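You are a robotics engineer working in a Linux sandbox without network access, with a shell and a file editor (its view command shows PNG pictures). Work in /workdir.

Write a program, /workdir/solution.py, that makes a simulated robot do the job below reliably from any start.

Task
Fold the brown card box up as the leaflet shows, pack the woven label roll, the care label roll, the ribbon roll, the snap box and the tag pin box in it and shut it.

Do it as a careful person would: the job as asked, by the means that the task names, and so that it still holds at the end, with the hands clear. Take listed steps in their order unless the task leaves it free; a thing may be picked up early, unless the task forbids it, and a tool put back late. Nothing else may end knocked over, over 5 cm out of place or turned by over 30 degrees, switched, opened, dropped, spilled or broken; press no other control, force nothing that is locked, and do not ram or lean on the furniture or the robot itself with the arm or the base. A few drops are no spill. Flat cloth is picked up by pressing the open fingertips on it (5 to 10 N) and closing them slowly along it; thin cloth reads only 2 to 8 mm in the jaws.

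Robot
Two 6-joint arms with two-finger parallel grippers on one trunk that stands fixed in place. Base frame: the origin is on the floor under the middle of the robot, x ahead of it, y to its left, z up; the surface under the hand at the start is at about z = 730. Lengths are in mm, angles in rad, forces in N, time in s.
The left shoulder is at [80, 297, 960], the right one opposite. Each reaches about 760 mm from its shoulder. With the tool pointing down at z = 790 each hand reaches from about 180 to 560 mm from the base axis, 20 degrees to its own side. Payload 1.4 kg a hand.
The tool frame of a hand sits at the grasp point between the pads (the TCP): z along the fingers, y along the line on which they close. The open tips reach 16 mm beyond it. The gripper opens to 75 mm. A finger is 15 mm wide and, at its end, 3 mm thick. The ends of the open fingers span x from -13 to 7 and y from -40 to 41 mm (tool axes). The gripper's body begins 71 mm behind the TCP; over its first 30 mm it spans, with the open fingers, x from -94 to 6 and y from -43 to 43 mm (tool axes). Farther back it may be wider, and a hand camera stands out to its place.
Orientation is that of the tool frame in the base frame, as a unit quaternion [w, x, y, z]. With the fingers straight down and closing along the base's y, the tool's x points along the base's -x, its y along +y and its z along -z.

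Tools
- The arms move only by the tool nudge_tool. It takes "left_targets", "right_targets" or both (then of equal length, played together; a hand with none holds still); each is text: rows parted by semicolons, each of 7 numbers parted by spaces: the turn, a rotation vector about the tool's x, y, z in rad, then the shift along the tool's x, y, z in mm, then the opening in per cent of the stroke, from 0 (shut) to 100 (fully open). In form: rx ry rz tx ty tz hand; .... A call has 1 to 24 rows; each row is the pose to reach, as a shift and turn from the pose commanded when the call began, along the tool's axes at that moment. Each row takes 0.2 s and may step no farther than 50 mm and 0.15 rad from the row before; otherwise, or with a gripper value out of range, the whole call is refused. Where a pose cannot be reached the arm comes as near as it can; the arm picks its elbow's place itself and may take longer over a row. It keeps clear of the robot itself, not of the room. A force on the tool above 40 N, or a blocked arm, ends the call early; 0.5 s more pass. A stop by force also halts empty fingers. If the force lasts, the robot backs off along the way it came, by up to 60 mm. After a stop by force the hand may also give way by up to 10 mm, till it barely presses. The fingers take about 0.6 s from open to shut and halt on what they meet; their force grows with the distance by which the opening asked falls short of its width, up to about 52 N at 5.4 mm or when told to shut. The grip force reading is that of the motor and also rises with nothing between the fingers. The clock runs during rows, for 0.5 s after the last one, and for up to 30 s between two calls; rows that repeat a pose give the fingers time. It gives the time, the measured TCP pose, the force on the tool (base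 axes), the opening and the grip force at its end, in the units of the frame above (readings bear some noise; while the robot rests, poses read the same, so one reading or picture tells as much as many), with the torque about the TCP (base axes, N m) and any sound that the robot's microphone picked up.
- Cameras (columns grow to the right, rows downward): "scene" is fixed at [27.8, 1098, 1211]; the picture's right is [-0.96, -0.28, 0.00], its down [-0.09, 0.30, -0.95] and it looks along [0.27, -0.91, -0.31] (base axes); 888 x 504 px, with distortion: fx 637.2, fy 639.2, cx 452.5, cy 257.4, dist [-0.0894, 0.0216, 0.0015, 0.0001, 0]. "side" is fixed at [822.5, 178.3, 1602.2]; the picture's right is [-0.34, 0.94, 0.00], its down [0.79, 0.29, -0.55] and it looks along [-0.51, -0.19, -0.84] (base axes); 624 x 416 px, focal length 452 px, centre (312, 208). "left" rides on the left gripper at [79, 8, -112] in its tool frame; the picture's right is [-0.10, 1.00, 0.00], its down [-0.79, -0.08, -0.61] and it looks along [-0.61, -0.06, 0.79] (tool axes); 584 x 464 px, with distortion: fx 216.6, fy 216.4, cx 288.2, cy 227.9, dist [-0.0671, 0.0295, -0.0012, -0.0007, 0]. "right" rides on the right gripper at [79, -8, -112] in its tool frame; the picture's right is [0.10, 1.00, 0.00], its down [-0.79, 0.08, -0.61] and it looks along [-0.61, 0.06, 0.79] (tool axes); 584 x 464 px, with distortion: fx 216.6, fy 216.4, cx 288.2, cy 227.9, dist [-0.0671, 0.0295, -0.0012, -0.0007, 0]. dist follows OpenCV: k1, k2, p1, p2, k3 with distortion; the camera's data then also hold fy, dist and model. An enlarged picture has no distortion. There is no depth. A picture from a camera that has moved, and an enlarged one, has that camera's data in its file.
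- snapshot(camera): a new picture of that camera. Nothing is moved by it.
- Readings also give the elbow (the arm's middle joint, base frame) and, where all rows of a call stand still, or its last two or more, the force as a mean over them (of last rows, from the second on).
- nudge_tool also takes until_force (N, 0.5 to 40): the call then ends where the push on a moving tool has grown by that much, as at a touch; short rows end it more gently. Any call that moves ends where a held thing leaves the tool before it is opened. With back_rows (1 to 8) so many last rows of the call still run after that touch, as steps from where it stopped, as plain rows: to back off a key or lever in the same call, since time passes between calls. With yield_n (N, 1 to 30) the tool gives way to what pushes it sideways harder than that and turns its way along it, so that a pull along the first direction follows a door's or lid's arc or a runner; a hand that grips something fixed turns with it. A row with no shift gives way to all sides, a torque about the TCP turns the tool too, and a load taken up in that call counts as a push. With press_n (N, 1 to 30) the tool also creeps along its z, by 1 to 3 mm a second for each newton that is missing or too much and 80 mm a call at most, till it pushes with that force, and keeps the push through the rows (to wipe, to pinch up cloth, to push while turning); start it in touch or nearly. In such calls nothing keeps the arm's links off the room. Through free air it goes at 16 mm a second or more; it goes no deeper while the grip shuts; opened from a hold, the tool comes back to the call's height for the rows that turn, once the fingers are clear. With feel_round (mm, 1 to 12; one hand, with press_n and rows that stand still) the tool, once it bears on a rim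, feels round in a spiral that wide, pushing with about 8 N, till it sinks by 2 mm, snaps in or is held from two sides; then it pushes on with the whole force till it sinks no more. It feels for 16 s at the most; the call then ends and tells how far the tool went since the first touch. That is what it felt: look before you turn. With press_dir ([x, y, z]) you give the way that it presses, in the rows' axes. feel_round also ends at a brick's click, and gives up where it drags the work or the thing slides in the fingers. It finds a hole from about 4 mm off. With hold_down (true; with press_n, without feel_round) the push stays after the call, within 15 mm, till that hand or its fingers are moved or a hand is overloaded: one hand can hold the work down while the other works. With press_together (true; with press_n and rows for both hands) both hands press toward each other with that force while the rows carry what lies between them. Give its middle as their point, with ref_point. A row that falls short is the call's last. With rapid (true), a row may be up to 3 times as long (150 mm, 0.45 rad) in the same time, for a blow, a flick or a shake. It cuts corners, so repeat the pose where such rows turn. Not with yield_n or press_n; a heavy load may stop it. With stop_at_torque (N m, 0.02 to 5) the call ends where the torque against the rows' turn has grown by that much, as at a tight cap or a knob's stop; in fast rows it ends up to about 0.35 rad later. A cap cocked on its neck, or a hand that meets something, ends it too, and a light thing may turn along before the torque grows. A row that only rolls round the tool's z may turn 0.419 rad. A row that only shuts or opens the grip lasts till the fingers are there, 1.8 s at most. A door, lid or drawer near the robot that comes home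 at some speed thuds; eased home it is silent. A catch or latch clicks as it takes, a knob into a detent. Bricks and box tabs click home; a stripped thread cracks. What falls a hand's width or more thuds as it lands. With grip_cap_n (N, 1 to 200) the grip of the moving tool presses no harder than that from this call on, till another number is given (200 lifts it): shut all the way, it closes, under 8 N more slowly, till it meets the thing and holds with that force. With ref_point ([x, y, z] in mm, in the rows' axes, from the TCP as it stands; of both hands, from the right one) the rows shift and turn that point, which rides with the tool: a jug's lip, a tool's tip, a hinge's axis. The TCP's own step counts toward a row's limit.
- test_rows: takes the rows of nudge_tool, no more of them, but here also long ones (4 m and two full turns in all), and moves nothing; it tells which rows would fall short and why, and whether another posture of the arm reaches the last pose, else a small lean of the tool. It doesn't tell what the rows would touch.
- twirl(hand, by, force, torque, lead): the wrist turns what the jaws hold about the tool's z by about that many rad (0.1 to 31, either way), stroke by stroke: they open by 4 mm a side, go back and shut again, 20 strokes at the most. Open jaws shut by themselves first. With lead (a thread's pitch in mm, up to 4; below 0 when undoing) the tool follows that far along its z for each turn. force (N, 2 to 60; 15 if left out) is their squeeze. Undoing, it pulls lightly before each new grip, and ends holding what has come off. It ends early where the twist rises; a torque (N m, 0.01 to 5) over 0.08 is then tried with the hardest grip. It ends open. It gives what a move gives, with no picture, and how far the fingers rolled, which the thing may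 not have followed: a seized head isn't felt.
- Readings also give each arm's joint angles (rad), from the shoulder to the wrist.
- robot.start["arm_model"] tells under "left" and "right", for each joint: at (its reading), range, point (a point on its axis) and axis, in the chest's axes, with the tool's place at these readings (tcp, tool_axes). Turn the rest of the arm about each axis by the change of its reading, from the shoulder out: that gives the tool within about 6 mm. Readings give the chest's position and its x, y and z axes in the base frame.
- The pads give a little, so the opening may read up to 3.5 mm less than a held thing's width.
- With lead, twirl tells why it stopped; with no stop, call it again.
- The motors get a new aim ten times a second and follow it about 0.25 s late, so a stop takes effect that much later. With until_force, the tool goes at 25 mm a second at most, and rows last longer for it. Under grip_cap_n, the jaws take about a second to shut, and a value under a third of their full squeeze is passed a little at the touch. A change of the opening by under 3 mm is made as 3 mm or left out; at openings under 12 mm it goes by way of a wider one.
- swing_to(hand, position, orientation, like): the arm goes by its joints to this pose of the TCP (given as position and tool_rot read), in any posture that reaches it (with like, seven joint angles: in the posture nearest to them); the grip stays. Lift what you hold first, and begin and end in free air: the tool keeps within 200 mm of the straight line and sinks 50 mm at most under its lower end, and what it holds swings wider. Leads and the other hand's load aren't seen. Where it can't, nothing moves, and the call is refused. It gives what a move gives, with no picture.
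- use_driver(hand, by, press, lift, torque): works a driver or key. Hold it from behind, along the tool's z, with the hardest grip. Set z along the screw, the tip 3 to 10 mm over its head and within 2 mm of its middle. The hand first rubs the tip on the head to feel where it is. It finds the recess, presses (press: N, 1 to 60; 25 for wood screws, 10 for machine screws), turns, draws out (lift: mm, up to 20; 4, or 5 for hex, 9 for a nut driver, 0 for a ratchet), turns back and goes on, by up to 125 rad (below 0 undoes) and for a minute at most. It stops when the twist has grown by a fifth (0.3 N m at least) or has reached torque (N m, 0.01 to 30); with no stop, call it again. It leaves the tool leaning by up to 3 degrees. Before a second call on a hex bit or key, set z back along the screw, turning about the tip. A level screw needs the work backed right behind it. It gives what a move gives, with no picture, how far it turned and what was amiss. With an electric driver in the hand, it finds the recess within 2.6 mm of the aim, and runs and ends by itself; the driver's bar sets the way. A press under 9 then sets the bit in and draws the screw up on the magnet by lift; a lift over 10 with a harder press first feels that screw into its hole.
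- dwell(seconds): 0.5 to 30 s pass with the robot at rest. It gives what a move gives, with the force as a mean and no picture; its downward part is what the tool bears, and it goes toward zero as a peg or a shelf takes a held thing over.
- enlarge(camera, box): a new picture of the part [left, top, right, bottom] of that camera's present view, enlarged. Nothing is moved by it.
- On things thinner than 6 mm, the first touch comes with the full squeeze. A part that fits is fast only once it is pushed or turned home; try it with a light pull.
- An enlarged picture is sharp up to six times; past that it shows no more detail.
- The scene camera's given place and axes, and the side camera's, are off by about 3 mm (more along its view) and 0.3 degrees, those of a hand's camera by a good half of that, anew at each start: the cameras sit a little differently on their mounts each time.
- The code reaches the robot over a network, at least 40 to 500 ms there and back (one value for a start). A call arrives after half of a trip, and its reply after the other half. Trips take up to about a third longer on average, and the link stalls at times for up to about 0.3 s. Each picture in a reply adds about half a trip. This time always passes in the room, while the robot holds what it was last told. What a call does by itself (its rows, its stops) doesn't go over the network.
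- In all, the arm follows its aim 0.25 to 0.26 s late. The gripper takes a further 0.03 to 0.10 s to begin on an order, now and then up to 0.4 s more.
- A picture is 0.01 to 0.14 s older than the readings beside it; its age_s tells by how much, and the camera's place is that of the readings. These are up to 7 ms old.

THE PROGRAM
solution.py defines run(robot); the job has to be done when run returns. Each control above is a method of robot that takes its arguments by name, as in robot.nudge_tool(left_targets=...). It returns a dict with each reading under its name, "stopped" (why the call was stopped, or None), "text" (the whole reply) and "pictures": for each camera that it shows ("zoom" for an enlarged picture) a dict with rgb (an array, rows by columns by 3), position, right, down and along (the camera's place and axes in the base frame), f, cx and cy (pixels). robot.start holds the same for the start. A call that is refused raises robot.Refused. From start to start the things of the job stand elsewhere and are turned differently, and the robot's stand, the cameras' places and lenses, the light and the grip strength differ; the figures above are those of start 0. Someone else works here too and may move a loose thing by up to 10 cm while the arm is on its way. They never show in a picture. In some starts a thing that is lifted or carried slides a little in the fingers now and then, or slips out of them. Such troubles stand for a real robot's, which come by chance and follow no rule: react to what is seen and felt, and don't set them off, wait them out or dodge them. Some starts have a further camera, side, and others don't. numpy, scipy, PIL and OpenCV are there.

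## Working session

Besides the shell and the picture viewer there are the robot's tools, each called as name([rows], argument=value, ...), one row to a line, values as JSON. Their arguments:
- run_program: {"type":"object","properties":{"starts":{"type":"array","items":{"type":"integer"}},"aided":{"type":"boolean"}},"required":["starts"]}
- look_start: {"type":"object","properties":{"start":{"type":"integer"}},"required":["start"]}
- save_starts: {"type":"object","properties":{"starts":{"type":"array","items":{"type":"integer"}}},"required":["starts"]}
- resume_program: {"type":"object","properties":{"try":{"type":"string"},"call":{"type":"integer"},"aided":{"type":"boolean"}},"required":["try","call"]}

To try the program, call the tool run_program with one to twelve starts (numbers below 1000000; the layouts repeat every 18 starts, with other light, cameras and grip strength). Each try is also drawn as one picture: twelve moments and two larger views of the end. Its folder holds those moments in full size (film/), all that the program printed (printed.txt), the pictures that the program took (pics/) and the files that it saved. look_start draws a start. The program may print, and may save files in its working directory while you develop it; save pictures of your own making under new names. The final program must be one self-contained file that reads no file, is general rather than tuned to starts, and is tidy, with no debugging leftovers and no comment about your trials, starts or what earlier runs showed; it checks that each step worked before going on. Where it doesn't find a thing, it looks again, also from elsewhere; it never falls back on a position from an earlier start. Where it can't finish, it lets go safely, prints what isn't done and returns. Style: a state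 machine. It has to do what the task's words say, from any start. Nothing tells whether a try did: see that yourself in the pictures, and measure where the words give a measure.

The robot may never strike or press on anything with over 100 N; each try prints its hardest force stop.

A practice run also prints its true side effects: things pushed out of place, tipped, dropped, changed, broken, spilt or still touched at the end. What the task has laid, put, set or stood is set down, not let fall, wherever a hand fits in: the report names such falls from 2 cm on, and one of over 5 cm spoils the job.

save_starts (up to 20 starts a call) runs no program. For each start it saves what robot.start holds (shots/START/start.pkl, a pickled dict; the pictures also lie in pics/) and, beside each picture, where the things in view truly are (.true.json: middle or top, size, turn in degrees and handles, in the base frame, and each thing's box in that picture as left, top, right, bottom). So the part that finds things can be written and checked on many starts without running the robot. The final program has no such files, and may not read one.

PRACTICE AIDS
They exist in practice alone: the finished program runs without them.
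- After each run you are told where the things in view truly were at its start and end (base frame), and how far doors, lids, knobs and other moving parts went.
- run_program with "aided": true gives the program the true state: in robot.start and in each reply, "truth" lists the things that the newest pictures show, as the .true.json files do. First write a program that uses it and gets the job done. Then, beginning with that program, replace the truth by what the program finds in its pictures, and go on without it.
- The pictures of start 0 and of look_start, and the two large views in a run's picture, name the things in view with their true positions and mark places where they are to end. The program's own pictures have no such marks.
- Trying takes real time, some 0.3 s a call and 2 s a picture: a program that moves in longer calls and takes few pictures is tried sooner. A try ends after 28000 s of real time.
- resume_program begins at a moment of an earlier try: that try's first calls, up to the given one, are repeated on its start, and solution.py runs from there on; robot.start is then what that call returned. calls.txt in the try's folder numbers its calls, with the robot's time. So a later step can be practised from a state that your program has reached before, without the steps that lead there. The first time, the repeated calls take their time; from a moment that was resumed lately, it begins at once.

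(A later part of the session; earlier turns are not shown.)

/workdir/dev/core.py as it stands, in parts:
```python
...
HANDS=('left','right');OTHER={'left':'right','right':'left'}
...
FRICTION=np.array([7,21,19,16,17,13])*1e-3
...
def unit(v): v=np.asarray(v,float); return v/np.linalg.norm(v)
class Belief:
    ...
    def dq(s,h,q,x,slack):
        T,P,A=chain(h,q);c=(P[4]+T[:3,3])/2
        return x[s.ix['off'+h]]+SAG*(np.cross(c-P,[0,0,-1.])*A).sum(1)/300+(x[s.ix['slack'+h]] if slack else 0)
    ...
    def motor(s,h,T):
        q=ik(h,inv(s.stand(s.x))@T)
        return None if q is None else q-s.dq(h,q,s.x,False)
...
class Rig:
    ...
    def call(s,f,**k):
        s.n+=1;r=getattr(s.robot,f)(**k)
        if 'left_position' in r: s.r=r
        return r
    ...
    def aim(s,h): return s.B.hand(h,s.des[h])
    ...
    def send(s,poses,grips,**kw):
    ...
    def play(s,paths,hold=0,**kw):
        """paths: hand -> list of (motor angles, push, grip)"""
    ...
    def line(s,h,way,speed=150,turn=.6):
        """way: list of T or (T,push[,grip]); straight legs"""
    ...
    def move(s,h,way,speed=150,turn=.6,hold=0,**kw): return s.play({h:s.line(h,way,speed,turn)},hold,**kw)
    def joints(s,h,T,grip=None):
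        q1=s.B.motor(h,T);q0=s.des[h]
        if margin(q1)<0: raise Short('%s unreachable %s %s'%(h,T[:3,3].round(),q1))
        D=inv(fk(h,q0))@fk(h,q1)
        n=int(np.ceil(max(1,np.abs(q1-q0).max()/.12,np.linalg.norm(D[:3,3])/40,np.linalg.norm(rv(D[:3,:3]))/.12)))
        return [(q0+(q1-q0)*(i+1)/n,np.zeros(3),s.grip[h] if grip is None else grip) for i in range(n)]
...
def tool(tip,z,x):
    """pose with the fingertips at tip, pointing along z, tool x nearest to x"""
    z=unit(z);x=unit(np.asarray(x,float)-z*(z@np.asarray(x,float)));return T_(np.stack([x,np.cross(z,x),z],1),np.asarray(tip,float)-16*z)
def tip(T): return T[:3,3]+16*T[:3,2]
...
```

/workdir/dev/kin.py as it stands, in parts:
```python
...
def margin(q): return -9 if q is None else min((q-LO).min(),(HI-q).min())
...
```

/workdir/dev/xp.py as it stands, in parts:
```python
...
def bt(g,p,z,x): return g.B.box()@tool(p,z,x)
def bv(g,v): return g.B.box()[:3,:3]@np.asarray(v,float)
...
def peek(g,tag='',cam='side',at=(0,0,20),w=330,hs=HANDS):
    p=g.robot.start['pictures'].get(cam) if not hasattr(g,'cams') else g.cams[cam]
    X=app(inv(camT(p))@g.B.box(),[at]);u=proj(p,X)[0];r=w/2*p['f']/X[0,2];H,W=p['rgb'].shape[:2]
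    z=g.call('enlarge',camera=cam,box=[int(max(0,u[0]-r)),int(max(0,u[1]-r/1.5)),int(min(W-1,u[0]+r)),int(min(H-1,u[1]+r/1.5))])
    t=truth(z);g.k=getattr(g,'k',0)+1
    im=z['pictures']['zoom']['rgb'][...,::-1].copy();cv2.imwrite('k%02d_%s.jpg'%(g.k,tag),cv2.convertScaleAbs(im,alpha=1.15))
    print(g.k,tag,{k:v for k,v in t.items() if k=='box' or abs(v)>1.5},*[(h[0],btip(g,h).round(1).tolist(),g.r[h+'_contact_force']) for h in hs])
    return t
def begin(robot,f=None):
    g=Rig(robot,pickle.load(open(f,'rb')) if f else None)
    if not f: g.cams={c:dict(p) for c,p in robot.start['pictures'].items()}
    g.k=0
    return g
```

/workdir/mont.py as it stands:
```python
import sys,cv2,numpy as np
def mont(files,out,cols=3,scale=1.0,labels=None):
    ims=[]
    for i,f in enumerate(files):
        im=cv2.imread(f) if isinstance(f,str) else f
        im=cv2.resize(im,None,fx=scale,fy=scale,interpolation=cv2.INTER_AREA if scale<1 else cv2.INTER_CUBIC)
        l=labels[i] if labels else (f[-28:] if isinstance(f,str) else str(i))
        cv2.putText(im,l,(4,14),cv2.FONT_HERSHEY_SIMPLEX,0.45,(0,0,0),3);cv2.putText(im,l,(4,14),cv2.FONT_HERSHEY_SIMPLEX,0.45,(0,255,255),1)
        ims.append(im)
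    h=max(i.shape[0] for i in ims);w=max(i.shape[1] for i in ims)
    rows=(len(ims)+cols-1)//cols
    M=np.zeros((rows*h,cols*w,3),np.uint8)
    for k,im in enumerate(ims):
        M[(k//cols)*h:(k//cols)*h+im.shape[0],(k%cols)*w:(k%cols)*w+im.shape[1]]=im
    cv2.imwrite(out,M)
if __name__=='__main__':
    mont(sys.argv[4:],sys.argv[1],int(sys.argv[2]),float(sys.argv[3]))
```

```bash
cd /workdir; cat dev/core.py dev/xp.py dev/dry.py dev/selfcoll_fit.py
```

```text
import pickle,time
from vis import *
HANDS=('left','right');OTHER={'left':'right','right':'left'}
TABLE=730.0
HINGES=NAMES[1:]
FRICTION=np.array([7,21,19,16,17,13])*1e-3
BIAS=np.array([0,-2,0,2,0,0])*1e-3
STIFF=np.array([80,80,80,10,10,10.])
SAG=np.array([0,8,0,25,25,10])*1e-3
def unit(v): v=np.asarray(v,float); return v/np.linalg.norm(v)
class Belief:
    """Gaussian estimate of arm errors, camera errors, box pose and crease angles."""
    def __init__(s,start):
        blocks=[('stand',[.004,.015,.004,2,2,3],0),('scene',[.005]*3+[3]*3,0),('side',[.005]*3+[3]*3,0),('box',[100,100,1],0),('lift',[.002,.002,.3],0),('ang',[.3]*14,0)]
        for h in HANDS: blocks+=[('off'+h,[.012,.015,.015,.03,.035,.025],0),('mount'+h,[.003]*3+[1.5]*3,0),('slack'+h,[.002,.002,.002,.005,.005,.005],0)]
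        s.ix={};sd=[]
        for n,d,_ in blocks: s.ix[n]=np.arange(len(sd),len(sd)+len(d));sd+=d
        s.sd0=np.array(sd,float);s.x=np.zeros(len(sd));s.P=np.diag(s.sd0**2)
        s.mount={h:inv(readT(start,h))@camT(start['pictures'][h]) for h in HANDS}
        s.seen={h:None for h in HANDS}
    def reset(s,i,val,sd):
        i=np.atleast_1d(i);s.x[i]=val;s.P[i,:]=0;s.P[:,i]=0;s.P[i,i]=np.square(sd)
    def loosen(s,i,sd): i=np.atleast_1d(i);s.P[i,i]+=np.square(sd)
    def ai(s,n): return s.ix['ang'][HINGES.index(n)]
    def setang(s,n,a,sd): s.reset(s.ai(n),a,sd)
    def ang(s,x=None): return dict(zip(HINGES,(s.x if x is None else x)[s.ix['ang']]))
    def box(s,x=None,flat=True):
        x=s.x if x is None else x;b=x[s.ix['box']];T=T_(Rz(b[2]),[b[0],b[1],TABLE+1.5])
        if flat: return T
        l=x[s.ix['lift']];return T@T_(vr([l[0],l[1],0]),[0,0,l[2]])
    def stand(s,x): P=T_(p=[60,0,960]);return P@expT(x[s.ix['stand']])@inv(P)
    def dq(s,h,q,x,slack):
        T,P,A=chain(h,q);c=(P[4]+T[:3,3])/2
        return x[s.ix['off'+h]]+SAG*(np.cross(c-P,[0,0,-1.])*A).sum(1)/300+(x[s.ix['slack'+h]] if slack else 0)
    def hand(s,h,q,x=None,slack=False):
        x=s.x if x is None else x
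        return s.stand(x)@fk(h,q+s.dq(h,q,x,slack))
    def motor(s,h,T):
        q=ik(h,inv(s.stand(s.x))@T)
        return None if q is None else q-s.dq(h,q,s.x,False)
    def cam(s,p,x=None):
        x=s.x if x is None else x;c=p['camera']
        if c in HANDS: return s.hand(c,p['q'],x,True)@s.mount[c]@expT(x[s.ix['mount'+c]])
        return camT(p)@expT(x[s.ix[c]])
    def take(s,p,c):
        p=dict(p);p['camera']=c
        if c in HANDS:
            p['q']=ik(c,camT(p)@inv(s.mount[c]))
            if s.seen[c] is None or np.abs(p['q']-s.seen[c]).max()>.004:
                i=s.ix['slack'+c];s.reset(i,0,s.sd0[i])
            s.seen[c]=p['q']
        return p
    def view(s,p,x=None): return inv(s.cam(p,x))@s.box(x,False)
    def jacobian(s,p,x,k,P,n):
        V=s.view(p,x);ang=s.ang(x);F=frames(ang);Xb=place(F,k,P);X=app(V,Xb);u=proj(p,X)
        G=np.stack([((proj(p,X+.05*e)-u)*n).sum(1)/.05 for e in np.eye(3)],1)
        J=np.zeros((len(k),len(x)));c=p['camera'];Vi=inv(V);Gt=np.c_[np.cross(X,G),G]
        for b in ['box','lift']+(['stand','off'+c,'mount'+c,'slack'+c] if c in HANDS else [c]):
            for i in s.ix[b]:
                y=x.copy();y[i]+=1e-5;D=s.view(p,y)@Vi
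                J[:,i]=Gt@np.r_[D[2,1],D[0,2],D[1,0],D[:3,3]]/1e-5
        Gb=G@V[:3,:3]
        for j,nm in enumerate(HINGES):
            m=np.isin(k,MOVES[nm])
            if m.any():
                _,pt,ax,_=PANELS[nm];a=F[nm][:3,:3]@np.r_[ax,0];o=app(F[nm],[*pt,0])
                J[m,s.ix['ang'][j]]=(np.cross(a,Xb[m]-o)*Gb[m]).sum(1)*np.pi/180
        return u,J
    def fit(s,pics,Ls=(30,20,13,8,5,4,3),x0=None,commit=True):
        for p in pics: prep(p)
        x=(s.x if x0 is None else x0).copy();I0=np.linalg.inv(s.P);A=I0;good=tot=0
        for L in Ls:
            obs=[];tot=0
            for p in pics:
                k,P,u,nr,wt=silhouette(p,s.view(p,x),s.ang(x))
                if len(k)<6: continue
                d,ok,vis=search(p,u,nr,L);tot+=vis.sum()
                if ok.sum()>3: obs.append((p,k[ok],P[ok],nr[ok],(u+nr*d[:,None])[ok],wt[ok]))
            for it in range(2):
                A=I0.copy();g=I0@(x-s.x);good=0
                for p,k,P,n,tg,wt in obs:
                    u,J=s.jacobian(p,x,k,P,n);r=((u-tg)*n).sum(1);r0=r.copy();dx=np.zeros(len(x))
                    sc=max(.8,L/(2.5+2*it));w=wt/(1+(r/sc)**2)**2/(sc*sc*4)
                    A+=J.T@(J*w[:,None]);g+=J.T@(w*r);good+=(np.abs(r)<1.5).sum()
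                x=x-np.linalg.solve(A,g)
        if commit: s.x=x;P=np.linalg.inv(A);s.P=(P+P.T)/2
        return good/max(tot,1),good,x
def _moves():
    M={}
    for n in NAMES:
        a=n
        while a!='floor': M.setdefault(a,[]).append(NAMES.index(n));a=PANELS[a][0]
    return M
MOVES=_moves()

class Short(Exception): pass
class Rig:
    def __init__(s,robot,state=None):
        s.robot=robot;s.r=robot.start;s.log=[]
        if state is None:
            s.B=Belief(robot.start);s.cmd={h:readT(s.r,h) for h in HANDS};s.grip={h:100. for h in HANDS}
            s.sgn={h:np.zeros(6) for h in HANDS};s.des={h:s.q(h) for h in HANDS};s.push={h:np.zeros(3) for h in HANDS};s.n=0
        else: s.__dict__.update(state)
    def save(s,name):
        pickle.dump({k:v for k,v in s.__dict__.items() if k not in('robot','r','log')},open(name+'.pkl','wb'));print('SAVED',name,'call',s.n)
    def call(s,f,**k):
        s.n+=1;r=getattr(s.robot,f)(**k)
        if 'left_position' in r: s.r=r
        return r
    def q(s,h):
        q=ik(h,readT(s.r,h));q0=readq(s.r,h)
        return q if q is not None and np.abs(q-q0).max()<.004 else q0
    def pose(s,h): return s.B.hand(h,s.q(h))
    def aim(s,h): return s.B.hand(h,s.des[h])
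    def pic(s,c): return s.B.take(s.call('snapshot',camera=c)['pictures'][c],c)
    def zoom(s,c,box): return s.B.take(s.call('enlarge',camera=c,box=[int(v) for v in box])['pictures']['zoom'],c)
    def send(s,poses,grips,**kw):
        n=len(next(iter(poses.values())));rows={h:[] for h in poses};gs={h:[] for h in poses};prev={h:s.cmd[h] for h in poses}
        for i in range(n):
            m=1
            for h in poses:
                D=inv(prev[h])@poses[h][i];m=max(m,int(np.ceil(max(np.linalg.norm(D[:3,3])/49,np.linalg.norm(rv(D[:3,:3]))/.147))))
            for h in poses:
                rows[h]+=[interp(prev[h],poses[h][i],(j+1)/m) for j in range(m)];gs[h]+=[grips[h][i]]*m;prev[h]=poses[h][i]
        n=len(next(iter(rows.values())));nc=-(-n//24);cut=[round(n*i/nc) for i in range(nc+1)]
        for a,b in zip(cut,cut[1:]):
            r=s.call('nudge_tool',**{h+'_targets':rowtext(s.cmd[h],rows[h][a:b],gs[h][a:b]) for h in rows},**kw)
            for h in rows: s.cmd[h]=rows[h][b-1];s.grip[h]=gs[h][b-1]
            odd=[l for l in r['text'].split('\n') if not l.startswith(('left_','right_','t:','chest','left joints','right joints'))]
            if odd: print('   !',s.n,odd)
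            if r['stopped'] or any('out of reach' in k for k in r): raise Short(str(odd))
        return r
    def command(s,h,q,push):
        qc=q+FRICTION*s.sgn[h]+BIAS+jac(h,q)[:3].T@push/1000/STIFF
        return fk(h,np.clip(qc,LO+.002,HI-.002))
    def play(s,paths,hold=0,**kw):
        """paths: hand -> list of (motor angles, push, grip)"""
        n=max(len(p) for p in paths.values())+hold;poses={};grips={}
        for h,p in paths.items():
            p=p+[p[-1]]*(n-len(p));poses[h]=[];grips[h]=[];prev=s.des[h]
            for q,f,g in p:
                s.sgn[h]=np.clip(s.sgn[h]+(q-prev)/.003,-1,1);prev=q
                poses[h].append(s.command(h,q,f));grips[h].append(g)
            s.des[h]=prev;s.push[h]=f
        return s.send(poses,grips,**kw)
    def line(s,h,way,speed=150,turn=.6):
        """way: list of T or (T,push[,grip]); straight legs"""
        out=[];A=s.aim(h);f0=s.push[h];g=s.grip[h]
        for w in way:
            w=w if isinstance(w,tuple) else (w,)
            T=w[0];f=np.array(w[1],float) if len(w)>1 and w[1] is not None else np.zeros(3);g=w[2] if len(w)>2 else g
            D=inv(A)@T;n=int(max(1,np.ceil(max(np.linalg.norm(D[:3,3])/speed*5,np.linalg.norm(rv(D[:3,:3]))/turn*5,np.linalg.norm(f-f0)/3)-1e-6)))
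            for i in range(n):
                q=s.B.motor(h,interp(A,T,(i+1)/n))
                if margin(q)<0: raise Short('%s unreachable %s %s'%(h,T[:3,3].round(),q))
                out.append((q,f0+(f-f0)*(i+1)/n,g))
            A=T;f0=f
        return out
    def move(s,h,way,speed=150,turn=.6,hold=0,**kw): return s.play({h:s.line(h,way,speed,turn)},hold,**kw)
    def joints(s,h,T,grip=None):
        q1=s.B.motor(h,T);q0=s.des[h]
        if margin(q1)<0: raise Short('%s unreachable %s %s'%(h,T[:3,3].round(),q1))
        D=inv(fk(h,q0))@fk(h,q1)
        n=int(np.ceil(max(1,np.abs(q1-q0).max()/.12,np.linalg.norm(D[:3,3])/40,np.linalg.norm(rv(D[:3,:3]))/.12)))
        return [(q0+(q1-q0)*(i+1)/n,np.zeros(3),s.grip[h] if grip is None else grip) for i in range(n)]
    def settle(s,h,tol=1.5,tries=3):
        extra=np.zeros(6)
        for i in range(tries):
            q=s.q(h);e=s.des[h]-q;err=np.linalg.norm(jac(h,q)[:3]@e)
            if err<tol: break
            sg=np.clip(e/.003,-1,1);extra=np.where(sg*s.sgn[h]>.5,extra+.8*e,0);s.sgn[h]=sg
            s.send({h:[s.command(h,s.des[h]+extra,s.push[h])]*2},{h:[s.grip[h]]*2})
        return np.linalg.norm((s.aim(h)-s.pose(h))[:3,3])
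def tool(tip,z,x):
    """pose with the fingertips at tip, pointing along z, tool x nearest to x"""
    z=unit(z);x=unit(np.asarray(x,float)-z*(z@np.asarray(x,float)));return T_(np.stack([x,np.cross(z,x),z],1),np.asarray(tip,float)-16*z)
def tip(T): return T[:3,3]+16*T[:3,2]
def truth(r):
    o={}
    for t in r.get('truth') or []:
        n=t['name']
        if n[15:] in TRUE: o[TRUE[n[15:]]]=t['now']
        elif n=='brown card box': o['box']=t['centre']+[t['yaw'],t['tilt']]
    return o
def initbox(g):
    T=boxT(g.robot.start['truth']);g.B.reset(g.B.ix['box'],[T[0,3],T[1,3],np.arctan2(T[1,0],T[0,0])],[3,3,.02])
from core import *
np.set_printoptions(precision=1,suppress=True,linewidth=200)
def calib(g):
    B=g.B;initbox(g)
    for c in ('scene','left','right','side'): B.fit([B.take(g.robot.start['pictures'][c],c)])
    c=B.box()[:3,3]
    for h in HANDS:
        s=-SGN[h];o=OTHER[h]
        g.play({o:g.joints(o,tool([300,-s*330,900],[0,0,-1],[-1,0,0]),0)})
        for p,z,x in [([20,s*60,110],[0,0,-1],[-1,0,0]),([60,s*20,80],[.3,-.4*s,-1],[-1,.6*s,0]),([20,-20*s,70],[.4,0,-1],[-.5,s,0])]:
            g.play({h:g.joints(h,tool(c+p,z,x),0)},hold=1);B.fit([g.pic(h)])
    g.play({'right':g.joints('right',tool([300,-330,900],[0,0,-1],[-1,0,0]),0)})
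def bt(g,p,z,x): return g.B.box()@tool(p,z,x)
def bv(g,v): return g.B.box()[:3,:3]@np.asarray(v,float)
def btip(g,h): return app(inv(g.B.box()),tip(g.pose(h)))
def peek(g,tag='',cam='side',at=(0,0,20),w=330,hs=HANDS):
    p=g.robot.start['pictures'].get(cam) if not hasattr(g,'cams') else g.cams[cam]
    X=app(inv(camT(p))@g.B.box(),[at]);u=proj(p,X)[0];r=w/2*p['f']/X[0,2];H,W=p['rgb'].shape[:2]
    z=g.call('enlarge',camera=cam,box=[int(max(0,u[0]-r)),int(max(0,u[1]-r/1.5)),int(min(W-1,u[0]+r)),int(min(H-1,u[1]+r/1.5))])
    t=truth(z);g.k=getattr(g,'k',0)+1
    im=z['pictures']['zoom']['rgb'][...,::-1].copy();cv2.imwrite('k%02d_%s.jpg'%(g.k,tag),cv2.convertScaleAbs(im,alpha=1.15))
    print(g.k,tag,{k:v for k,v in t.items() if k=='box' or abs(v)>1.5},*[(h[0],btip(g,h).round(1).tolist(),g.r[h+'_contact_force']) for h in hs])
    return t
def begin(robot,f=None):
    g=Rig(robot,pickle.load(open(f,'rb')) if f else None)
    if not f: g.cams={c:dict(p) for c,p in robot.start['pictures'].items()}
    g.k=0
    return g
"""dry run: python3 dev/dry.py START  (kinematics only, no physics, no fits)"""
import sys,os,json,glob,runpy,pickle
sys.path.insert(0,'/workdir/dev')
import core
from core import *
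class Fake:
    class Refused(Exception): pass
    def __init__(s,n):
        s.start=pickle.load(open(f'/workdir/shots/{n}/start.pkl','rb'))
        s.start['truth']=sum([json.load(open(f))['things'] for f in glob.glob(f'/workdir/shots/{n}/pics/*.true.json')],[])
        s.T={h:readT(s.start,h) for h in HANDS};s.g={h:75 for h in HANDS};s.t=0
    def rep(s):
        r={'stopped':None,'text':'','t':s.t,'truth':s.start['truth'],'pictures':{}}
        for h in HANDS:
            q=ik(h,s.T[h]);q=np.zeros(6) if q is None else q
            r.update({h+'_position':s.T[h][:3,3].tolist(),h+'_tool_rot':quat(s.T[h][:3,:3]),h+'_joint angles':np.insert(q,2,0).tolist(),h+'_contact_force':[0,0,0],h+'_gripper_width':s.g[h]})
        return r
    def nudge_tool(s,**k):
        for h in HANDS:
            if h+'_targets' in k:
                R=[np.array(x.split(),float) for x in k[h+'_targets'].split(';')];assert len(R)<=24
                s.T[h]=s.T[h]@expT(R[-1][:6]);s.g[h]=R[-1][6]*.75
        return s.rep()
    def dwell(s,**k): return s.rep()
    def test_rows(s,**k): return {'text':''}
    def snapshot(s,camera): return {'pictures':{camera:dict(s.start['pictures'][camera])},'truth':s.start['truth']}
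    def enlarge(s,camera,box): return {'pictures':{'zoom':dict(s.start['pictures'][camera])},'truth':s.start['truth']}
core.Belief.fit=lambda s,*a,**k:(1,100,s.x)
core.Rig.settle=lambda s,*a,**k:0
os.makedirs('/tmp/dry',exist_ok=True);os.chdir('/tmp/dry')
import io,contextlib
f=Fake(int(sys.argv[1]));o=io.StringIO()
_init=core.Rig.__init__
def init(s,robot,state=None):
    _init(s,robot,state)
    if state: f.T=dict(s.cmd);s.r=f.rep()
core.Rig.__init__=init
try:
    with contextlib.redirect_stdout(o): runpy.run_path('/workdir/solution.py')['run'](f)
    print('dry ok')
except Exception:
    import traceback;print(o.getvalue()[-300:]);print(''.join(traceback.format_exc().splitlines(True)[-14:]))
import pickle,sys,re,collections;sys.path.insert(0,'dev')
from kin import *
from scipy.optimize import least_squares
np.set_printoptions(precision=0,suppress=True,linewidth=200)
L=pickle.load(open('runs/010_start15/log.pkl','rb'))
AA=[];BB=[];free=[]
for h,S,E,To,t in L:
    m=re.findall(r'row (\d): ([^;]*); short by ([\d.]+) mm and ([\d.]+) rad',t)
    if not m: free.append((h,E,To));continue
    if len(m)==1 and m[0][0]=='3' and t.startswith(h):
        d=E[:3,3]-S[:3,3];T=E.copy();T[:3,3]-=d/np.linalg.norm(d)*float(m[0][2])
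        if 'other arm' in m[0][1]: AA.append((h,T,To))
        elif 'body' in m[0][1]: BB.append((h,T))
print(len(AA),len(BB),len(free),collections.Counter(x for _,_,_,_,t in L for x in re.findall(r'row \d: ([^;]*);',t)))
TOOL=[('tip',[0,0,11],5),('f',[-3,0,0],9),('f',[-8,0,-14],13),('f',[-8,0,-32],15),('f',[-30,0,-28],14),('f2',[-8,0,-48],18),('f2',[-40,0,-48],20),('f2',[-74,0,-52],18)]+\
 [('body',[x,y,-70],20) for x in(-78,-55,-32,-8) for y in(-24,0,24)]+[('mot',[-44,0,z],30) for z in(-100,-120,-140,-166,-185)]+[('cam',[88,0,-122],18)]+[('stalk',[x,0,-122],8) for x in(0,18,36,54,70)]
def sph(h,T):
    q=ik(h,T)
    if q is None: return None
    _,P,A=chain(h,q);x0=SGN[h]*A[4]
    C=[T[:3,:3]@p+T[:3,3] for _,p,_ in TOOL]+[P[4]-x0*a for a in(30,45,65)]+[P[3]-x0*a for a in (0,)]+[P[3]+A[3]*a for a in(-20,20)]+[(P[3]+P[4])/2-x0*40]+[P[2]+(P[3]-P[2])*a for a in np.linspace(0,.9,9)]
    return np.array(C)
G=[n for n,_,_ in TOOL]+['j5']*3+['j4']*3+['l4']+['fore']*9;R=np.array([r for _,_,r in TOOL]+[30]*3+[32]*3+[25]+[32]*9,float)
names=sorted(set(G));gi=np.array([names.index(g) for g in G])
D=[]
for h,T,To in AA:
    a=sph(h,T);b=sph('left' if h=='right' else 'right',To)
    if a is not None: D.append(np.linalg.norm(a[:,None]-b[None],axis=2)-R[:,None]-R[None])
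D=np.array(D);st=collections.defaultdict(list)
for d in D:
    i,j=np.unravel_index(d.argmin(),d.shape);st[tuple(sorted((G[i],G[j])))].append(d.min())
for k,v in sorted(st.items()): print(k,len(v),np.percentile(v,[0,25,50,75,100]))
print('body')
st=collections.defaultdict(list)
for h,T in BB:
    a=sph(h,T)
    if a is None: continue
    i=(a[:-9,0]-R[:-9]).argmin();st[G[i]].append((a[i,0]-R[i],a[i,1],a[i,2]))
for k,v in st.items():
    v=np.array(v);v=v[v[:,2].argsort()];print(k,len(v));print(v[::max(1,len(v)//28)].T)
```

View /workdir/start0/pics/000_side.png

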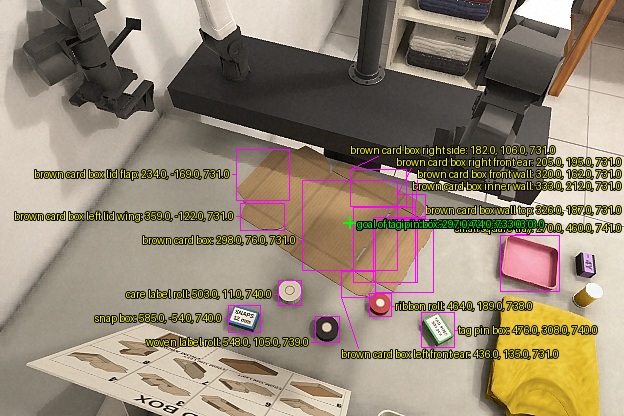

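```bash
cd /workdir; ls v runs runs/011_start4 | head -100; cat runs/011_start4/printed.txt | head -40; cat runs/011_start4/calls.txt | tail -5 | cut -c1-300
```

```text
runs:
002_start3
003_start4
004_start2
005_start7
006_start2
007_start2
008_start0
009_start0
010_start15
011_start4
012_start4
012_start9

runs/011_start4:
calls.txt
film
film.png
k01_touch.jpg
k02_a20.jpg
k03_a40.jpg
k04_a60.jpg
k05_a90.jpg
k06_rel.jpg
k07_a120.jpg
k08_rel.jpg
k09_later.jpg
pics
printed.txt
s0.pkl
solution.py

v:
a.png
b.png
SAVED s0 call 15
1 touch {'box': [380.0, 29.0, 731.0, 177.0, 0]} ('l', [-144.8, -18.5, 5.2], [5.1, -1.1, 2.0]) ('r', [27.8, 47.2, 1.8], [-2.7, -3.1, 19.3])
2 a20 {'box': [380.0, 29.0, 731.0, 177.0, 0]} ('l', [-126.6, -24.3, 5.8], [5.7, -2.2, -1.9]) ('r', [27.8, 47.1, 1.8], [-1.5, -3.0, 19.2])
3 a40 {'box': [380.0, 29.0, 731.0, 177.0, 0]} ('l', [-104.3, -29.0, 7.2], [3.9, -2.7, -2.3]) ('r', [27.8, 47.1, 1.8], [-2.1, -2.7, 18.5])
4 a60 {'box': [380.0, 29.0, 731.0, 177.0, 0]} ('l', [-99.3, -32.3, 18.8], [4.7, -1.3, -1.3]) ('r', [27.8, 47.0, 1.8], [-1.8, -3.9, 18.3])
5 a90 {'box': [380.0, 29.0, 731.0, 177.0, 0]} ('l', [-99.3, -29.8, 21.7], [4.5, -2.3, -2.8]) ('r', [27.7, 47.0, 1.8], [-1.7, -3.4, 18.8])
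6 rel {'box': [380.0, 29.0, 731.0, 177.0, 0]} ('l', [-153.5, -22.1, 57.0], [-4.5, 0.9, 0.0]) ('r', [27.7, 47.0, 1.8], [-1.3, -3.1, 18.7])
7 a120 {'box': [380.0, 29.0, 731.0, 177.0, 0]} ('l', [-80.6, -28.7, 21.8], [4.1, -1.6, -1.1]) ('r', [27.7, 47.0, 1.8], [-0.5, -3.4, 18.7])
8 rel {'box': [380.0, 29.0, 731.0, 177.0, 0]} ('l', [-154.7, -22.2, 56.2], [-5.4, 1.9, 0.4]) ('r', [27.8, 46.9, 1.8], [-2.4, -3.8, 18.5])
9 later {'box': [380.0, 29.0, 731.0, 177.0, 0]} ('l', [-152.9, -24.5, 55.1], [-4.3, 0.1, 1.4]) ('r', [27.6, 46.7, 1.9], [-1.8, -3.7, 18.1])
32 48.3 s enlarge
33 50.4 s nudge_tool
34 50.7 s enlarge
35 71.6 s dwell
36 71.9 s enlarge
```

```bash
cd /workdir; cat runs/011_start4/solution.py; python3 -c "
import json,glob
for f in glob.glob('shots/4/pics/*side*.true.json'):
    for t in json.load(open(f))['things']: print(t)
"
```

```text
import sys;sys.path.insert(0,'/workdir/dev')
from xp import *
def run(robot):
    g=begin(robot);calib(g);g.save('s0')
    H=lambda z:bt(g,[20,45,z],[-.35,-.6,-1],[1,1,0])
    P=lambda x,z:bt(g,[x,-25,z],[-.3,.3,-1],[1,0,0])
    g.play({'right':g.joints('right',H(40)),'left':g.joints('left',P(-156,40))})
    g.move('right',[H(3),(H(3),[0,0,-10])],speed=60)
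    g.move('left',[P(-156,0),(P(-156,0),[0,0,-1])],speed=60)
    g.move('left',[(P(-147.7,0),[0,0,-1]),(P(-147.7,0),bv(g,[4,0,-1]))],speed=20,hold=1)
    peek(g,'touch',at=(-90,0,20))
    for a0,a1 in ((0,20),(20,40),(40,60)):
        way=[]
        for a in np.radians(np.arange(a0+5,a1+1,5)):
            way.append((P(-96.5-45.2*np.cos(a)-6,45.2*np.sin(a)),bv(g,[4*np.cos(a),0,-2*np.sin(a)])))
        g.move('left',way,speed=30);peek(g,'a%d'%a1,at=(-90,0,20))
    g.move('left',[P(-104,30)],speed=30);peek(g,'a90',at=(-90,0,20))
    g.move('left',[P(-150,50)],speed=60);peek(g,'rel',at=(-90,0,20))
    g.move('left',[P(-150,25),P(-104,30),P(-85,30)],speed=40);peek(g,'a120',at=(-90,0,20))
    g.move('left',[P(-150,50)],speed=60);peek(g,'rel',at=(-90,0,20))
    g.call('dwell',seconds=20);peek(g,'later',at=(-90,0,20))
{'name': 'brown card box', 'centre': [379.0, 28.0, 731.0], 'size': [193.0, 133.0, 3.0], 'yaw': 177.0, 'tilt': 0, 'foot_top_z': [730.0, 733.0], 'box': [337, 155, 456, 240]}
{'name': 'woven label roll', 'centre': [491.0, -284.0, 739.0], 'size': [46.0, 46.0, 18.0], 'yaw': 12.0, 'tilt': 0, 'foot_top_z': [730.0, 748.0], 'box': [258, 111, 280, 132]}
{'name': 'brown card box inside', 'top': [379.0, 26.0, 733.0], 'size': [166.0, 96.0], 'yaw': 177.0}
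{'name': 'care label roll', 'centre': [602.0, -163.0, 740.0], 'size': [46.0, 46.0, 20.0], 'yaw': -83.0, 'tilt': 0, 'foot_top_z': [730.0, 750.0], 'box': [239, 166, 263, 189]}
{'name': 'ribbon roll', 'centre': [576.0, 24.0, 738.0], 'size': [42.0, 42.0, 17.0], 'yaw': -171.0, 'tilt': 0, 'foot_top_z': [730.0, 747.0], 'box': [301, 225, 324, 249]}
{'name': 'snap box', 'centre': [693.0, 242.0, 740.0], 'size': [52.0, 36.0, 20.0], 'yaw': 122.0, 'tilt': 0, 'foot_top_z': [730.0, 750.0], 'box': [305, 351, 345, 389]}
{'name': 'tag pin box', 'centre': [600.0, 123.0, 740.0], 'size': [52.0, 36.0, 20.0], 'yaw': -125.0, 'tilt': 0, 'foot_top_z': [730.0, 750.0], 'box': [321, 267, 343, 300]}
{'name': 'brown card box wall top', 'centre': [384.0, 143.0, 731.0], 'moves': 'turns', 'axis': [1.0, -0.05, 0.0], 'pivot': [384.0, 139.0, 731.0], 'now': -0.0, 'shut_open': [90.0, 0.0], 'box': [391, 215, 473, 260]}
{'name': 'brown card box inner wall', 'centre': [386.0, 168.0, 731.0], 'handles': [[386.0, 182.0, 731.0]], 'moves': 'turns', 'axis': [1.0, -0.05, 0.0], 'pivot': [385.0, 146.0, 731.0], 'now': 0.0, 'shut_open': [90.0, 0.0], 'box': [393, 218, 487, 278]}
{'name': 'brown card box front wall', 'centre': [383.0, 117.0, 731.0], 'moves': 'turns', 'axis': [1.0, -0.05, 0.0], 'pivot': [382.0, 94.0, 731.0], 'now': -0.0, 'shut_open': [90.0, 0.0], 'box': [376, 198, 473, 259]}
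{'name': 'brown card box right front ear', 'centre': [264.0, 125.0, 731.0], 'handles': [[270.0, 147.0, 731.0]], 'moves': 'turns', 'axis': [1.0, -0.05, 0.0], 'pivot': [262.0, 96.0, 731.0], 'now': -0.0, 'shut_open': [90.0, 0.0], 'box': [457, 189, 488, 218]}
{'name': 'brown card box left front ear', 'centre': [502.0, 114.0, 731.0], 'handles': [[494.0, 136.0, 731.0]], 'moves': 'turns', 'axis': [1.0, -0.05, 0.0], 'pivot': [502.0, 85.0, 731.0], 'now': -0.0, 'shut_open': [90.0, 0.0], 'box': [355, 240, 392, 271]}
{'name': 'brown card box right side', 'centre': [260.0, 33.0, 731.0], 'moves': 'turns', 'axis': [0.05, 1.0, 0.0], 'pivot': [283.0, 32.0, 731.0], 'now': 0.0, 'shut_open': [90.0, 0.0], 'box': [417, 150, 473, 197]}
{'name': 'brown card box left side', 'centre': [498.0, 22.0, 731.0], 'moves': 'turns', 'axis': [-0.05, -1.0, 0.0], 'pivot': [475.0, 23.0, 731.0], 'now': 0.0, 'shut_open': [90.0, 0.0], 'box': [319, 192, 375, 250]}
{'name': 'brown card box back wall', 'centre': [375.0, -62.0, 731.0], 'moves': 'turns', 'axis': [-1.0, 0.05, 0.0], 'pivot': [376.0, -39.0, 731.0], 'now': -0.0, 'shut_open': [90.0, 0.0], 'box': [326, 142, 415, 191]}
{'name': 'brown card box right back ear', 'centre': [256.0, -56.0, 731.0], 'handles': [[259.0, -75.0, 731.0]], 'moves': 'turns', 'axis': [-1.0, 0.05, 0.0], 'pivot': [256.0, -30.0, 731.0], 'now': 0.0, 'shut_open': [90.0, 0.0], 'box': [403, 137, 430, 155]}
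```

View /workdir/runs/011_start4/k01_touch.jpg

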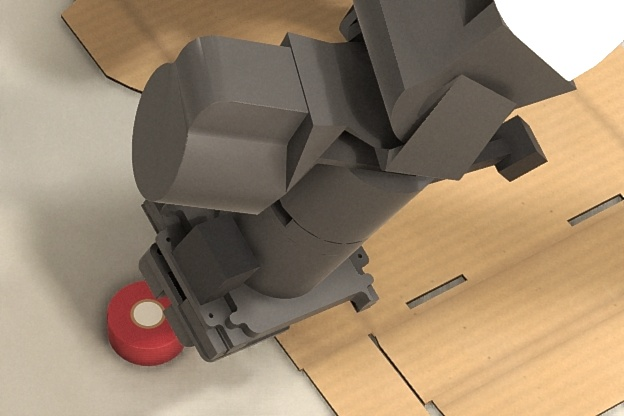

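```bash
cd /workdir; cat > solution.py <<'EOF'
import sys;sys.path.insert(0,'/workdir/dev')
from xp import *
def run(robot):
    g=begin(robot,'/workdir/runs/011_start4/s0.pkl')
    H=lambda z:bt(g,[20,45,z],[-.35,-.6,-1],[1,1,0])
    P=lambda x,z:bt(g,[x,-25,z],[-.3,.3,-1],[1,0,0])
    g.play({'right':g.joints('right',H(40)),'left':g.joints('left',P(-156,40))})
    g.move('right',[H(3),(H(3),[0,0,-10])],speed=60)
    g.move('left',[P(-158,0),(P(-158,-2),[0,0,-5])],speed=60,hold=1)
    peek(g,'table',at=(-90,0,20),cam='scene')
    g.move('left',[(P(-147.7,-2),[0,0,-4]),(P(-147.7,-2),bv(g,[6,0,-3]))],speed=20,hold=1)
    peek(g,'touch',at=(-90,0,20),cam='scene')
    for a0,a1 in ((0,10),(10,20),(20,40),(40,60)):
        way=[]
        for a in np.radians(np.arange(a0+5,a1+1,5)):
            way.append((P(-96.5-45.2*np.cos(a)-6,45.2*np.sin(a)-2),bv(g,[5*np.cos(a),0,-2*np.sin(a)])))
        g.move('left',way,speed=30);peek(g,'a%d'%a1,at=(-90,0,20),cam='scene')
    g.move('left',[P(-104,30)],speed=30);peek(g,'a90',at=(-90,0,20),cam='scene')
    g.move('left',[P(-150,50)],speed=60);peek(g,'rel',at=(-90,0,20),cam='scene')
    g.move('left',[P(-150,25),P(-104,30),P(-85,30)],speed=40);peek(g,'a120',at=(-90,0,20),cam='scene')
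    g.move('left',[P(-150,50)],speed=60);peek(g,'rel',at=(-90,0,20),cam='scene')
    g.call('dwell',seconds=20);peek(g,'later',at=(-90,0,20),cam='scene')
EOF
python3 dev/dry.py 4
```

```text
dry ok
```

resume_program(try="011_start4", call=15, aided=true)

```text
start 4: the program ran to its end; ended at 75 s after 24 calls; force stops 0; side effects: trims box is still touched; picture: runs/013_start4/film.png
truly, at the start (base frame, mm): brown card box middle [379.0, 28.0, 731.0], turned 177.0 degrees; woven label roll middle [491.0, -284.0, 739.0], turned 12.0 degrees; brown card box inside top [379.0, 26.0, 733.0], turned 177.0 degrees; care label roll middle [602.0, -163.0, 740.0], turned -83.0 degrees; ribbon roll middle [576.0, 24.0, 738.0], turned -171.0 degrees; snap box middle [693.0, 242.0, 740.0], turned 122.0 degrees; tag pin box middle [600.0, 123.0, 740.0], turned -125.0 degrees; brown card box wall top middle [384.0, 143.0, 731.0], turned to -0.0 degrees (shut 90.0, open 0.0); brown card box inner wall middle [386.0, 168.0, 731.0], turned to 0.0 degrees (shut 90.0, open 0.0); brown card box front wall middle [383.0, 117.0, 731.0], turned to -0.0 degrees (shut 90.0, open 0.0); brown card box right front ear middle [264.0, 125.0, 731.0], turned to -0.0 degrees (shut 90.0, open 0.0); brown card box left front ear middle [502.0, 114.0, 731.0], turned to -0.0 degrees (shut 90.0, open 0.0); brown card box right side middle [260.0, 33.0, 731.0], turned to 0.0 degrees (shut 90.0, open 0.0); brown card box left side middle [498.0, 22.0, 731.0], turned to 0.0 degrees (shut 90.0, open 0.0); brown card box back wall middle [375.0, -62.0, 731.0], turned to -0.0 degrees (shut 90.0, open 0.0); brown card box right back ear middle [256.0, -56.0, 731.0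], turned to 0.0 degrees (shut 90.0, open 0.0)
truly, at the end (base frame, mm): brown card box middle [380.0, 29.0, 731.0], turned 177.0 degrees; woven label roll middle [491.0, -284.0, 739.0], turned 12.0 degrees; brown card box inside top [380.0, 28.0, 733.0], turned 177.0 degrees; care label roll middle [602.0, -163.0, 740.0], turned -83.0 degrees; ribbon roll middle [576.0, 24.0, 738.0], turned -171.0 degrees; snap box middle [693.0, 242.0, 740.0], turned 122.0 degrees; tag pin box middle [600.0, 123.0, 740.0], turned -125.0 degrees; brown card box back wall middle [376.0, -60.0, 731.0], turned to 0.1 degrees (shut 90.0, open 0.0); brown card box left side middle [499.0, 24.0, 732.0], turned to 0.1 degrees (shut 90.0, open 0.0); brown card box left front ear middle [504.0, 116.0, 732.0], turned to 0.1 degrees (shut 90.0, open 0.0); brown card box right back ear middle [257.0, -54.0, 732.0], turned to 0.1 degrees (shut 90.0, open 0.0); brown card box right side middle [261.0, 35.0, 732.0], turned to 0.1 degrees (shut 90.0, open 0.0); brown card box lid middle [372.0, -144.0, 732.0], turned to -0.1 degrees (shut 90.0, open 0.0); brown card box left back ear middle [495.0, -65.0, 732.0], turned to 0.3 degrees (shut 90.0, open 0.0); brown card box right lid wing middle [264.0, -141.0, 731.0], turned to 0.0 degrees (shut 90.0, open 0.0); brown card box front wall middle [385.0, 119.0, 732.0], turned to -0.0 degrees (shut 90.0, open 0.0)
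truly, parts that move: brown card box wall top turns from 90 (shut) to 0 (open) degrees: -0 at the start, -0 to -0 on the way, -0 at the end; brown card box inner wall turns from 90 (shut) to 0 (open) degrees: 0 at the start, 0 to 0 on the way, 0 at the end; brown card box front wall turns from 90 (shut) to 0 (open) degrees: -0 at the start, -0 to -0 on the way, -0 at the end; brown card box right front ear turns from 90 (shut) to 0 (open) degrees: -0 at the start, -0 to -0 on the way, -0 at the end; brown card box left front ear turns from 90 (shut) to 0 (open) degrees: -0 at the start, -0 to 0.1 on the way, 0.1 at the end; brown card box right side turns from 90 (shut) to 0 (open) degrees: 0 at the start, 0 to 0.1 on the way, 0.1 at the end; brown card box left side turns from 90 (shut) to 0 (open) degrees: 0 at the start, -0.1 to 0.1 on the way, 0.1 at the end; brown card box back wall turns from 90 (shut) to 0 (open) degrees: -0 at the start, -0 to 0.1 on the way, 0.1 at the end
1 table {'box': [380.0, 29.0, 731.0, 177.0, 0]} ('l', [-149.2, -20.1, 3.4], [-1.4, 1.0, 8.0]) ('r', [27.5, 47.1, 2.0], [-1.3, -2.1, 16.5])
2 touch {'box': [380.0, 29.0, 731.0, 177.0, 0]} ('l', [-144.1, -17.8, 3.3], [8.3, -1.7, 5.6]) ('r', [27.6, 47.2, 2.0], [-2.2, -3.3, 18.9])
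3 a10 {'box': [380.0, 29.0, 731.0, 177.0, 0]} ('l', [-135.0, -19.4, 5.2], [4.8, -2.3, 1.7]) ('r', [27.6, 47.1, 2.0], [-1.5, -2.5, 18.9])
4 a20 {'box': [380.0, 29.0, 731.0, 177.0, 0]} ('l', [-124.4, -22.1, 5.4], [4.8, -0.3, 1.0]) ('r', [27.6, 47.1, 2.0], [-1.3, -3.8, 18.5])
5 a40 {'box': [380.0, 29.0, 731.0, 177.0, 0]} ('l', [-101.1, -29.4, 5.6], [6.0, -1.9, -0.8]) ('r', [27.6, 47.1, 2.0], [-1.0, -3.6, 17.7])
6 a60 {'box': [380.0, 29.0, 731.0, 177.0, 0]} ('l', [-96.9, -33.0, 15.7], [4.3, -1.4, -1.1]) ('r', [27.6, 47.0, 2.0], [-1.8, -3.4, 18.6])
7 a90 {'box': [380.0, 29.0, 731.0, 177.0, 0]} ('l', [-99.2, -28.7, 22.3], [4.3, -2.0, -1.9]) ('r', [27.6, 47.0, 2.0], [-1.4, -2.4, 19.1])
8 rel {'box': [380.0, 29.0, 731.0, 177.0, 0]} ('l', [-152.5, -22.4, 56.8], [-6.9, 1.5, 0.3]) ('r', [27.6, 47.0, 2.0], [-1.5, -4.0, 18.3])
9 a120 {'box': [380.0, 29.0, 731.0, 177.0, 0]} ('l', [-79.9, -28.6, 23.9], [4.0, -0.7, -1.1]) ('r', [27.6, 47.0, 2.0], [-2.1, -3.3, 17.8])
10 rel {'box': [380.0, 29.0, 731.0, 177.0, 0]} ('l', [-155.3, -22.4, 56.5], [-4.5, 1.4, 1.2]) ('r', [27.5, 46.9, 2.0], [-2.2, -3.3, 18.4])
11 later {'box': [380.0, 29.0, 731.0, 177.0, 0]} ('l', [-153.3, -24.6, 54.7], [-4.2, 1.4, 0.5]) ('r', [27.4, 46.7, 2.0], [-1.6, -2.8, 18.7])
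```

```bash
cd /workdir; python3 mont.py v/a.png 2 0.9 runs/013_start4/k01*.jpg runs/013_start4/k02*.jpg runs/013_start4/k04*.jpg runs/013_start4/k06*.jpg
```

```text
(no output)
```

View /workdir/v/a.png

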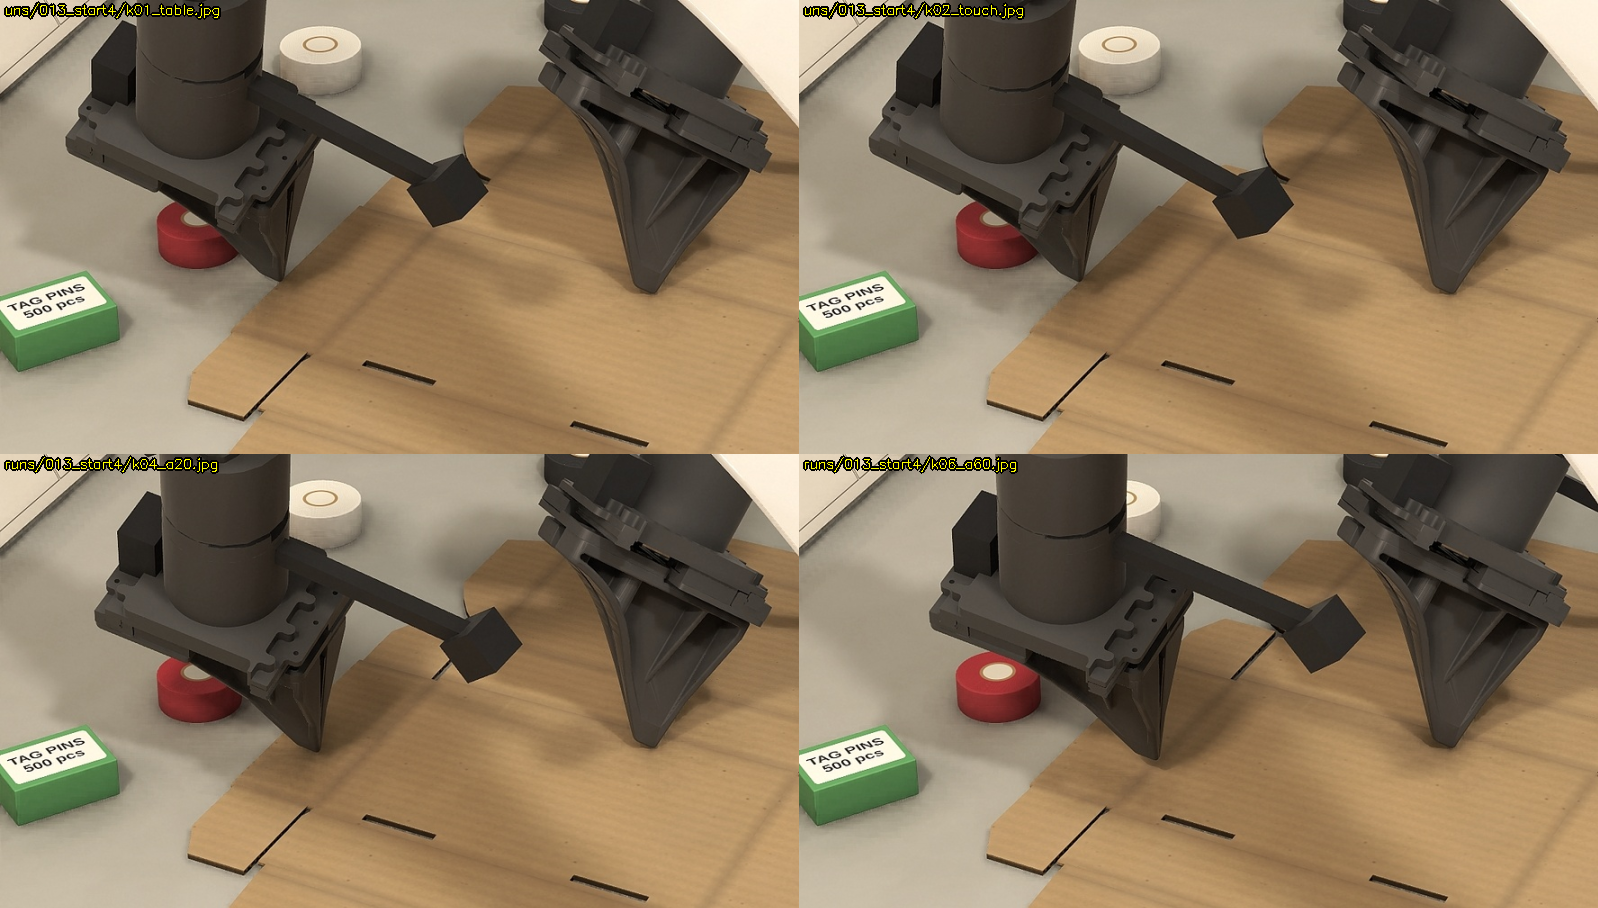

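```bash
cd /workdir; cat > solution.py <<'EOF'
import sys;sys.path.insert(0,'/workdir/dev')
from xp import *
import core
def run(robot):
    g=begin(robot);rng=np.random.default_rng(0);log=[]
    def rnd(h):
        s=SGN[h]
        while True:
            T=tool([rng.uniform(340,580),-s*rng.uniform(190,300),rng.uniform(830,860)],[rng.uniform(-.2,.7),rng.uniform(-.5,.5),-1],Rz(rng.uniform(-1,1))@[-1,0,0])
            if margin(ik(h,T))>.2 and ik(h,T)[2]>.55: return T
    def rec(tag,dq):
        for h in HANDS: log.append((h,tag,dq[h],g.des[h].copy(),ik(h,g.cmd[h]),g.q(h),g.sgn[h].copy(),g.r[h+'_contact_force'],g.r[h+'_ft_torque']))
    try:
      for i in range(20):
        q0=dict(g.des);g.play({h:g.joints(h,rnd(h),0) for h in HANDS},hold=1);rec('big',{h:g.des[h]-q0[h] for h in HANDS})
        if i%2==0: g.call('dwell',seconds=2);rec('wait',{h:g.des[h]-q0[h] for h in HANDS})
        for k in range(4):
            q0=dict(g.des);P={}
            for h in HANDS:
                while True:
                    T=g.aim(h);T[:3,3]+=unit(rng.normal(size=3))*rng.uniform(15,40);T[:3,:3]=vr(rng.normal(size=3)*.04)@T[:3,:3]
                    q=g.B.motor(h,T)
                    if margin(q)>.1 and q[2]>.45 and tip(T)[2]>800 and tip(T)[0]>330 and abs(tip(T)[1])>170: break
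                P[h]=g.line(h,[T],speed=40)
            g.play(P,hold=1);rec('small',{h:g.des[h]-q0[h] for h in HANDS})
        A=[[1.5,-1.4,1.3,-1.2,1.1,-1,.9,-.8,.6,-.4,0,0],[1.6,1.6,-1.4,-1.4,1.2,1.2,-1,-1,.8,.8,-.6,-.6,0,0]][i%2]
        g.send({h:[fk(h,g.des[h]+a*FRICTION*[1,1,-1,1,1,1]) for a in A] for h in HANDS},{h:[0]*len(A) for h in HANDS})
        for h in HANDS: g.sgn[h]*=0
        rec('dith%d'%(i%2),{h:np.zeros(6) for h in HANDS})
    finally:
      pickle.dump(log,open('log.pkl','wb'))
EOF
python3 dev/dry.py 4
```

```text
   ! 1 ['']

Traceback (most recent call last):
  File "/workdir/dev/dry.py", line 39, in <module>
    with contextlib.redirect_stdout(o): runpy.run_path('/workdir/solution.py')['run'](f)
                                        ~~~~~~~~~~~~~~~~~~~~~~~~~~~~~~~~~~~~~~~~~~~~~^^^
  File "/workdir/solution.py", line 15, in run
    q0=dict(g.des);g.play({h:g.joints(h,rnd(h),0) for h in HANDS},hold=1);rec('big',{h:g.des[h]-q0[h] for h in HANDS})
                                                                          ~~~^^^^^^^^^^^^^^^^^^^^^^^^^^^^^^^^^^^^^^^^^
  File "/workdir/solution.py", line 12, in rec
    for h in HANDS: log.append((h,tag,dq[h],g.des[h].copy(),ik(h,g.cmd[h]),g.q(h),g.sgn[h].copy(),g.r[h+'_contact_force'],g.r[h+'_ft_torque']))
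                                                                                                                          ~~~^^^^^^^^^^^^^^^^
KeyError: 'left_ft_torque'
```

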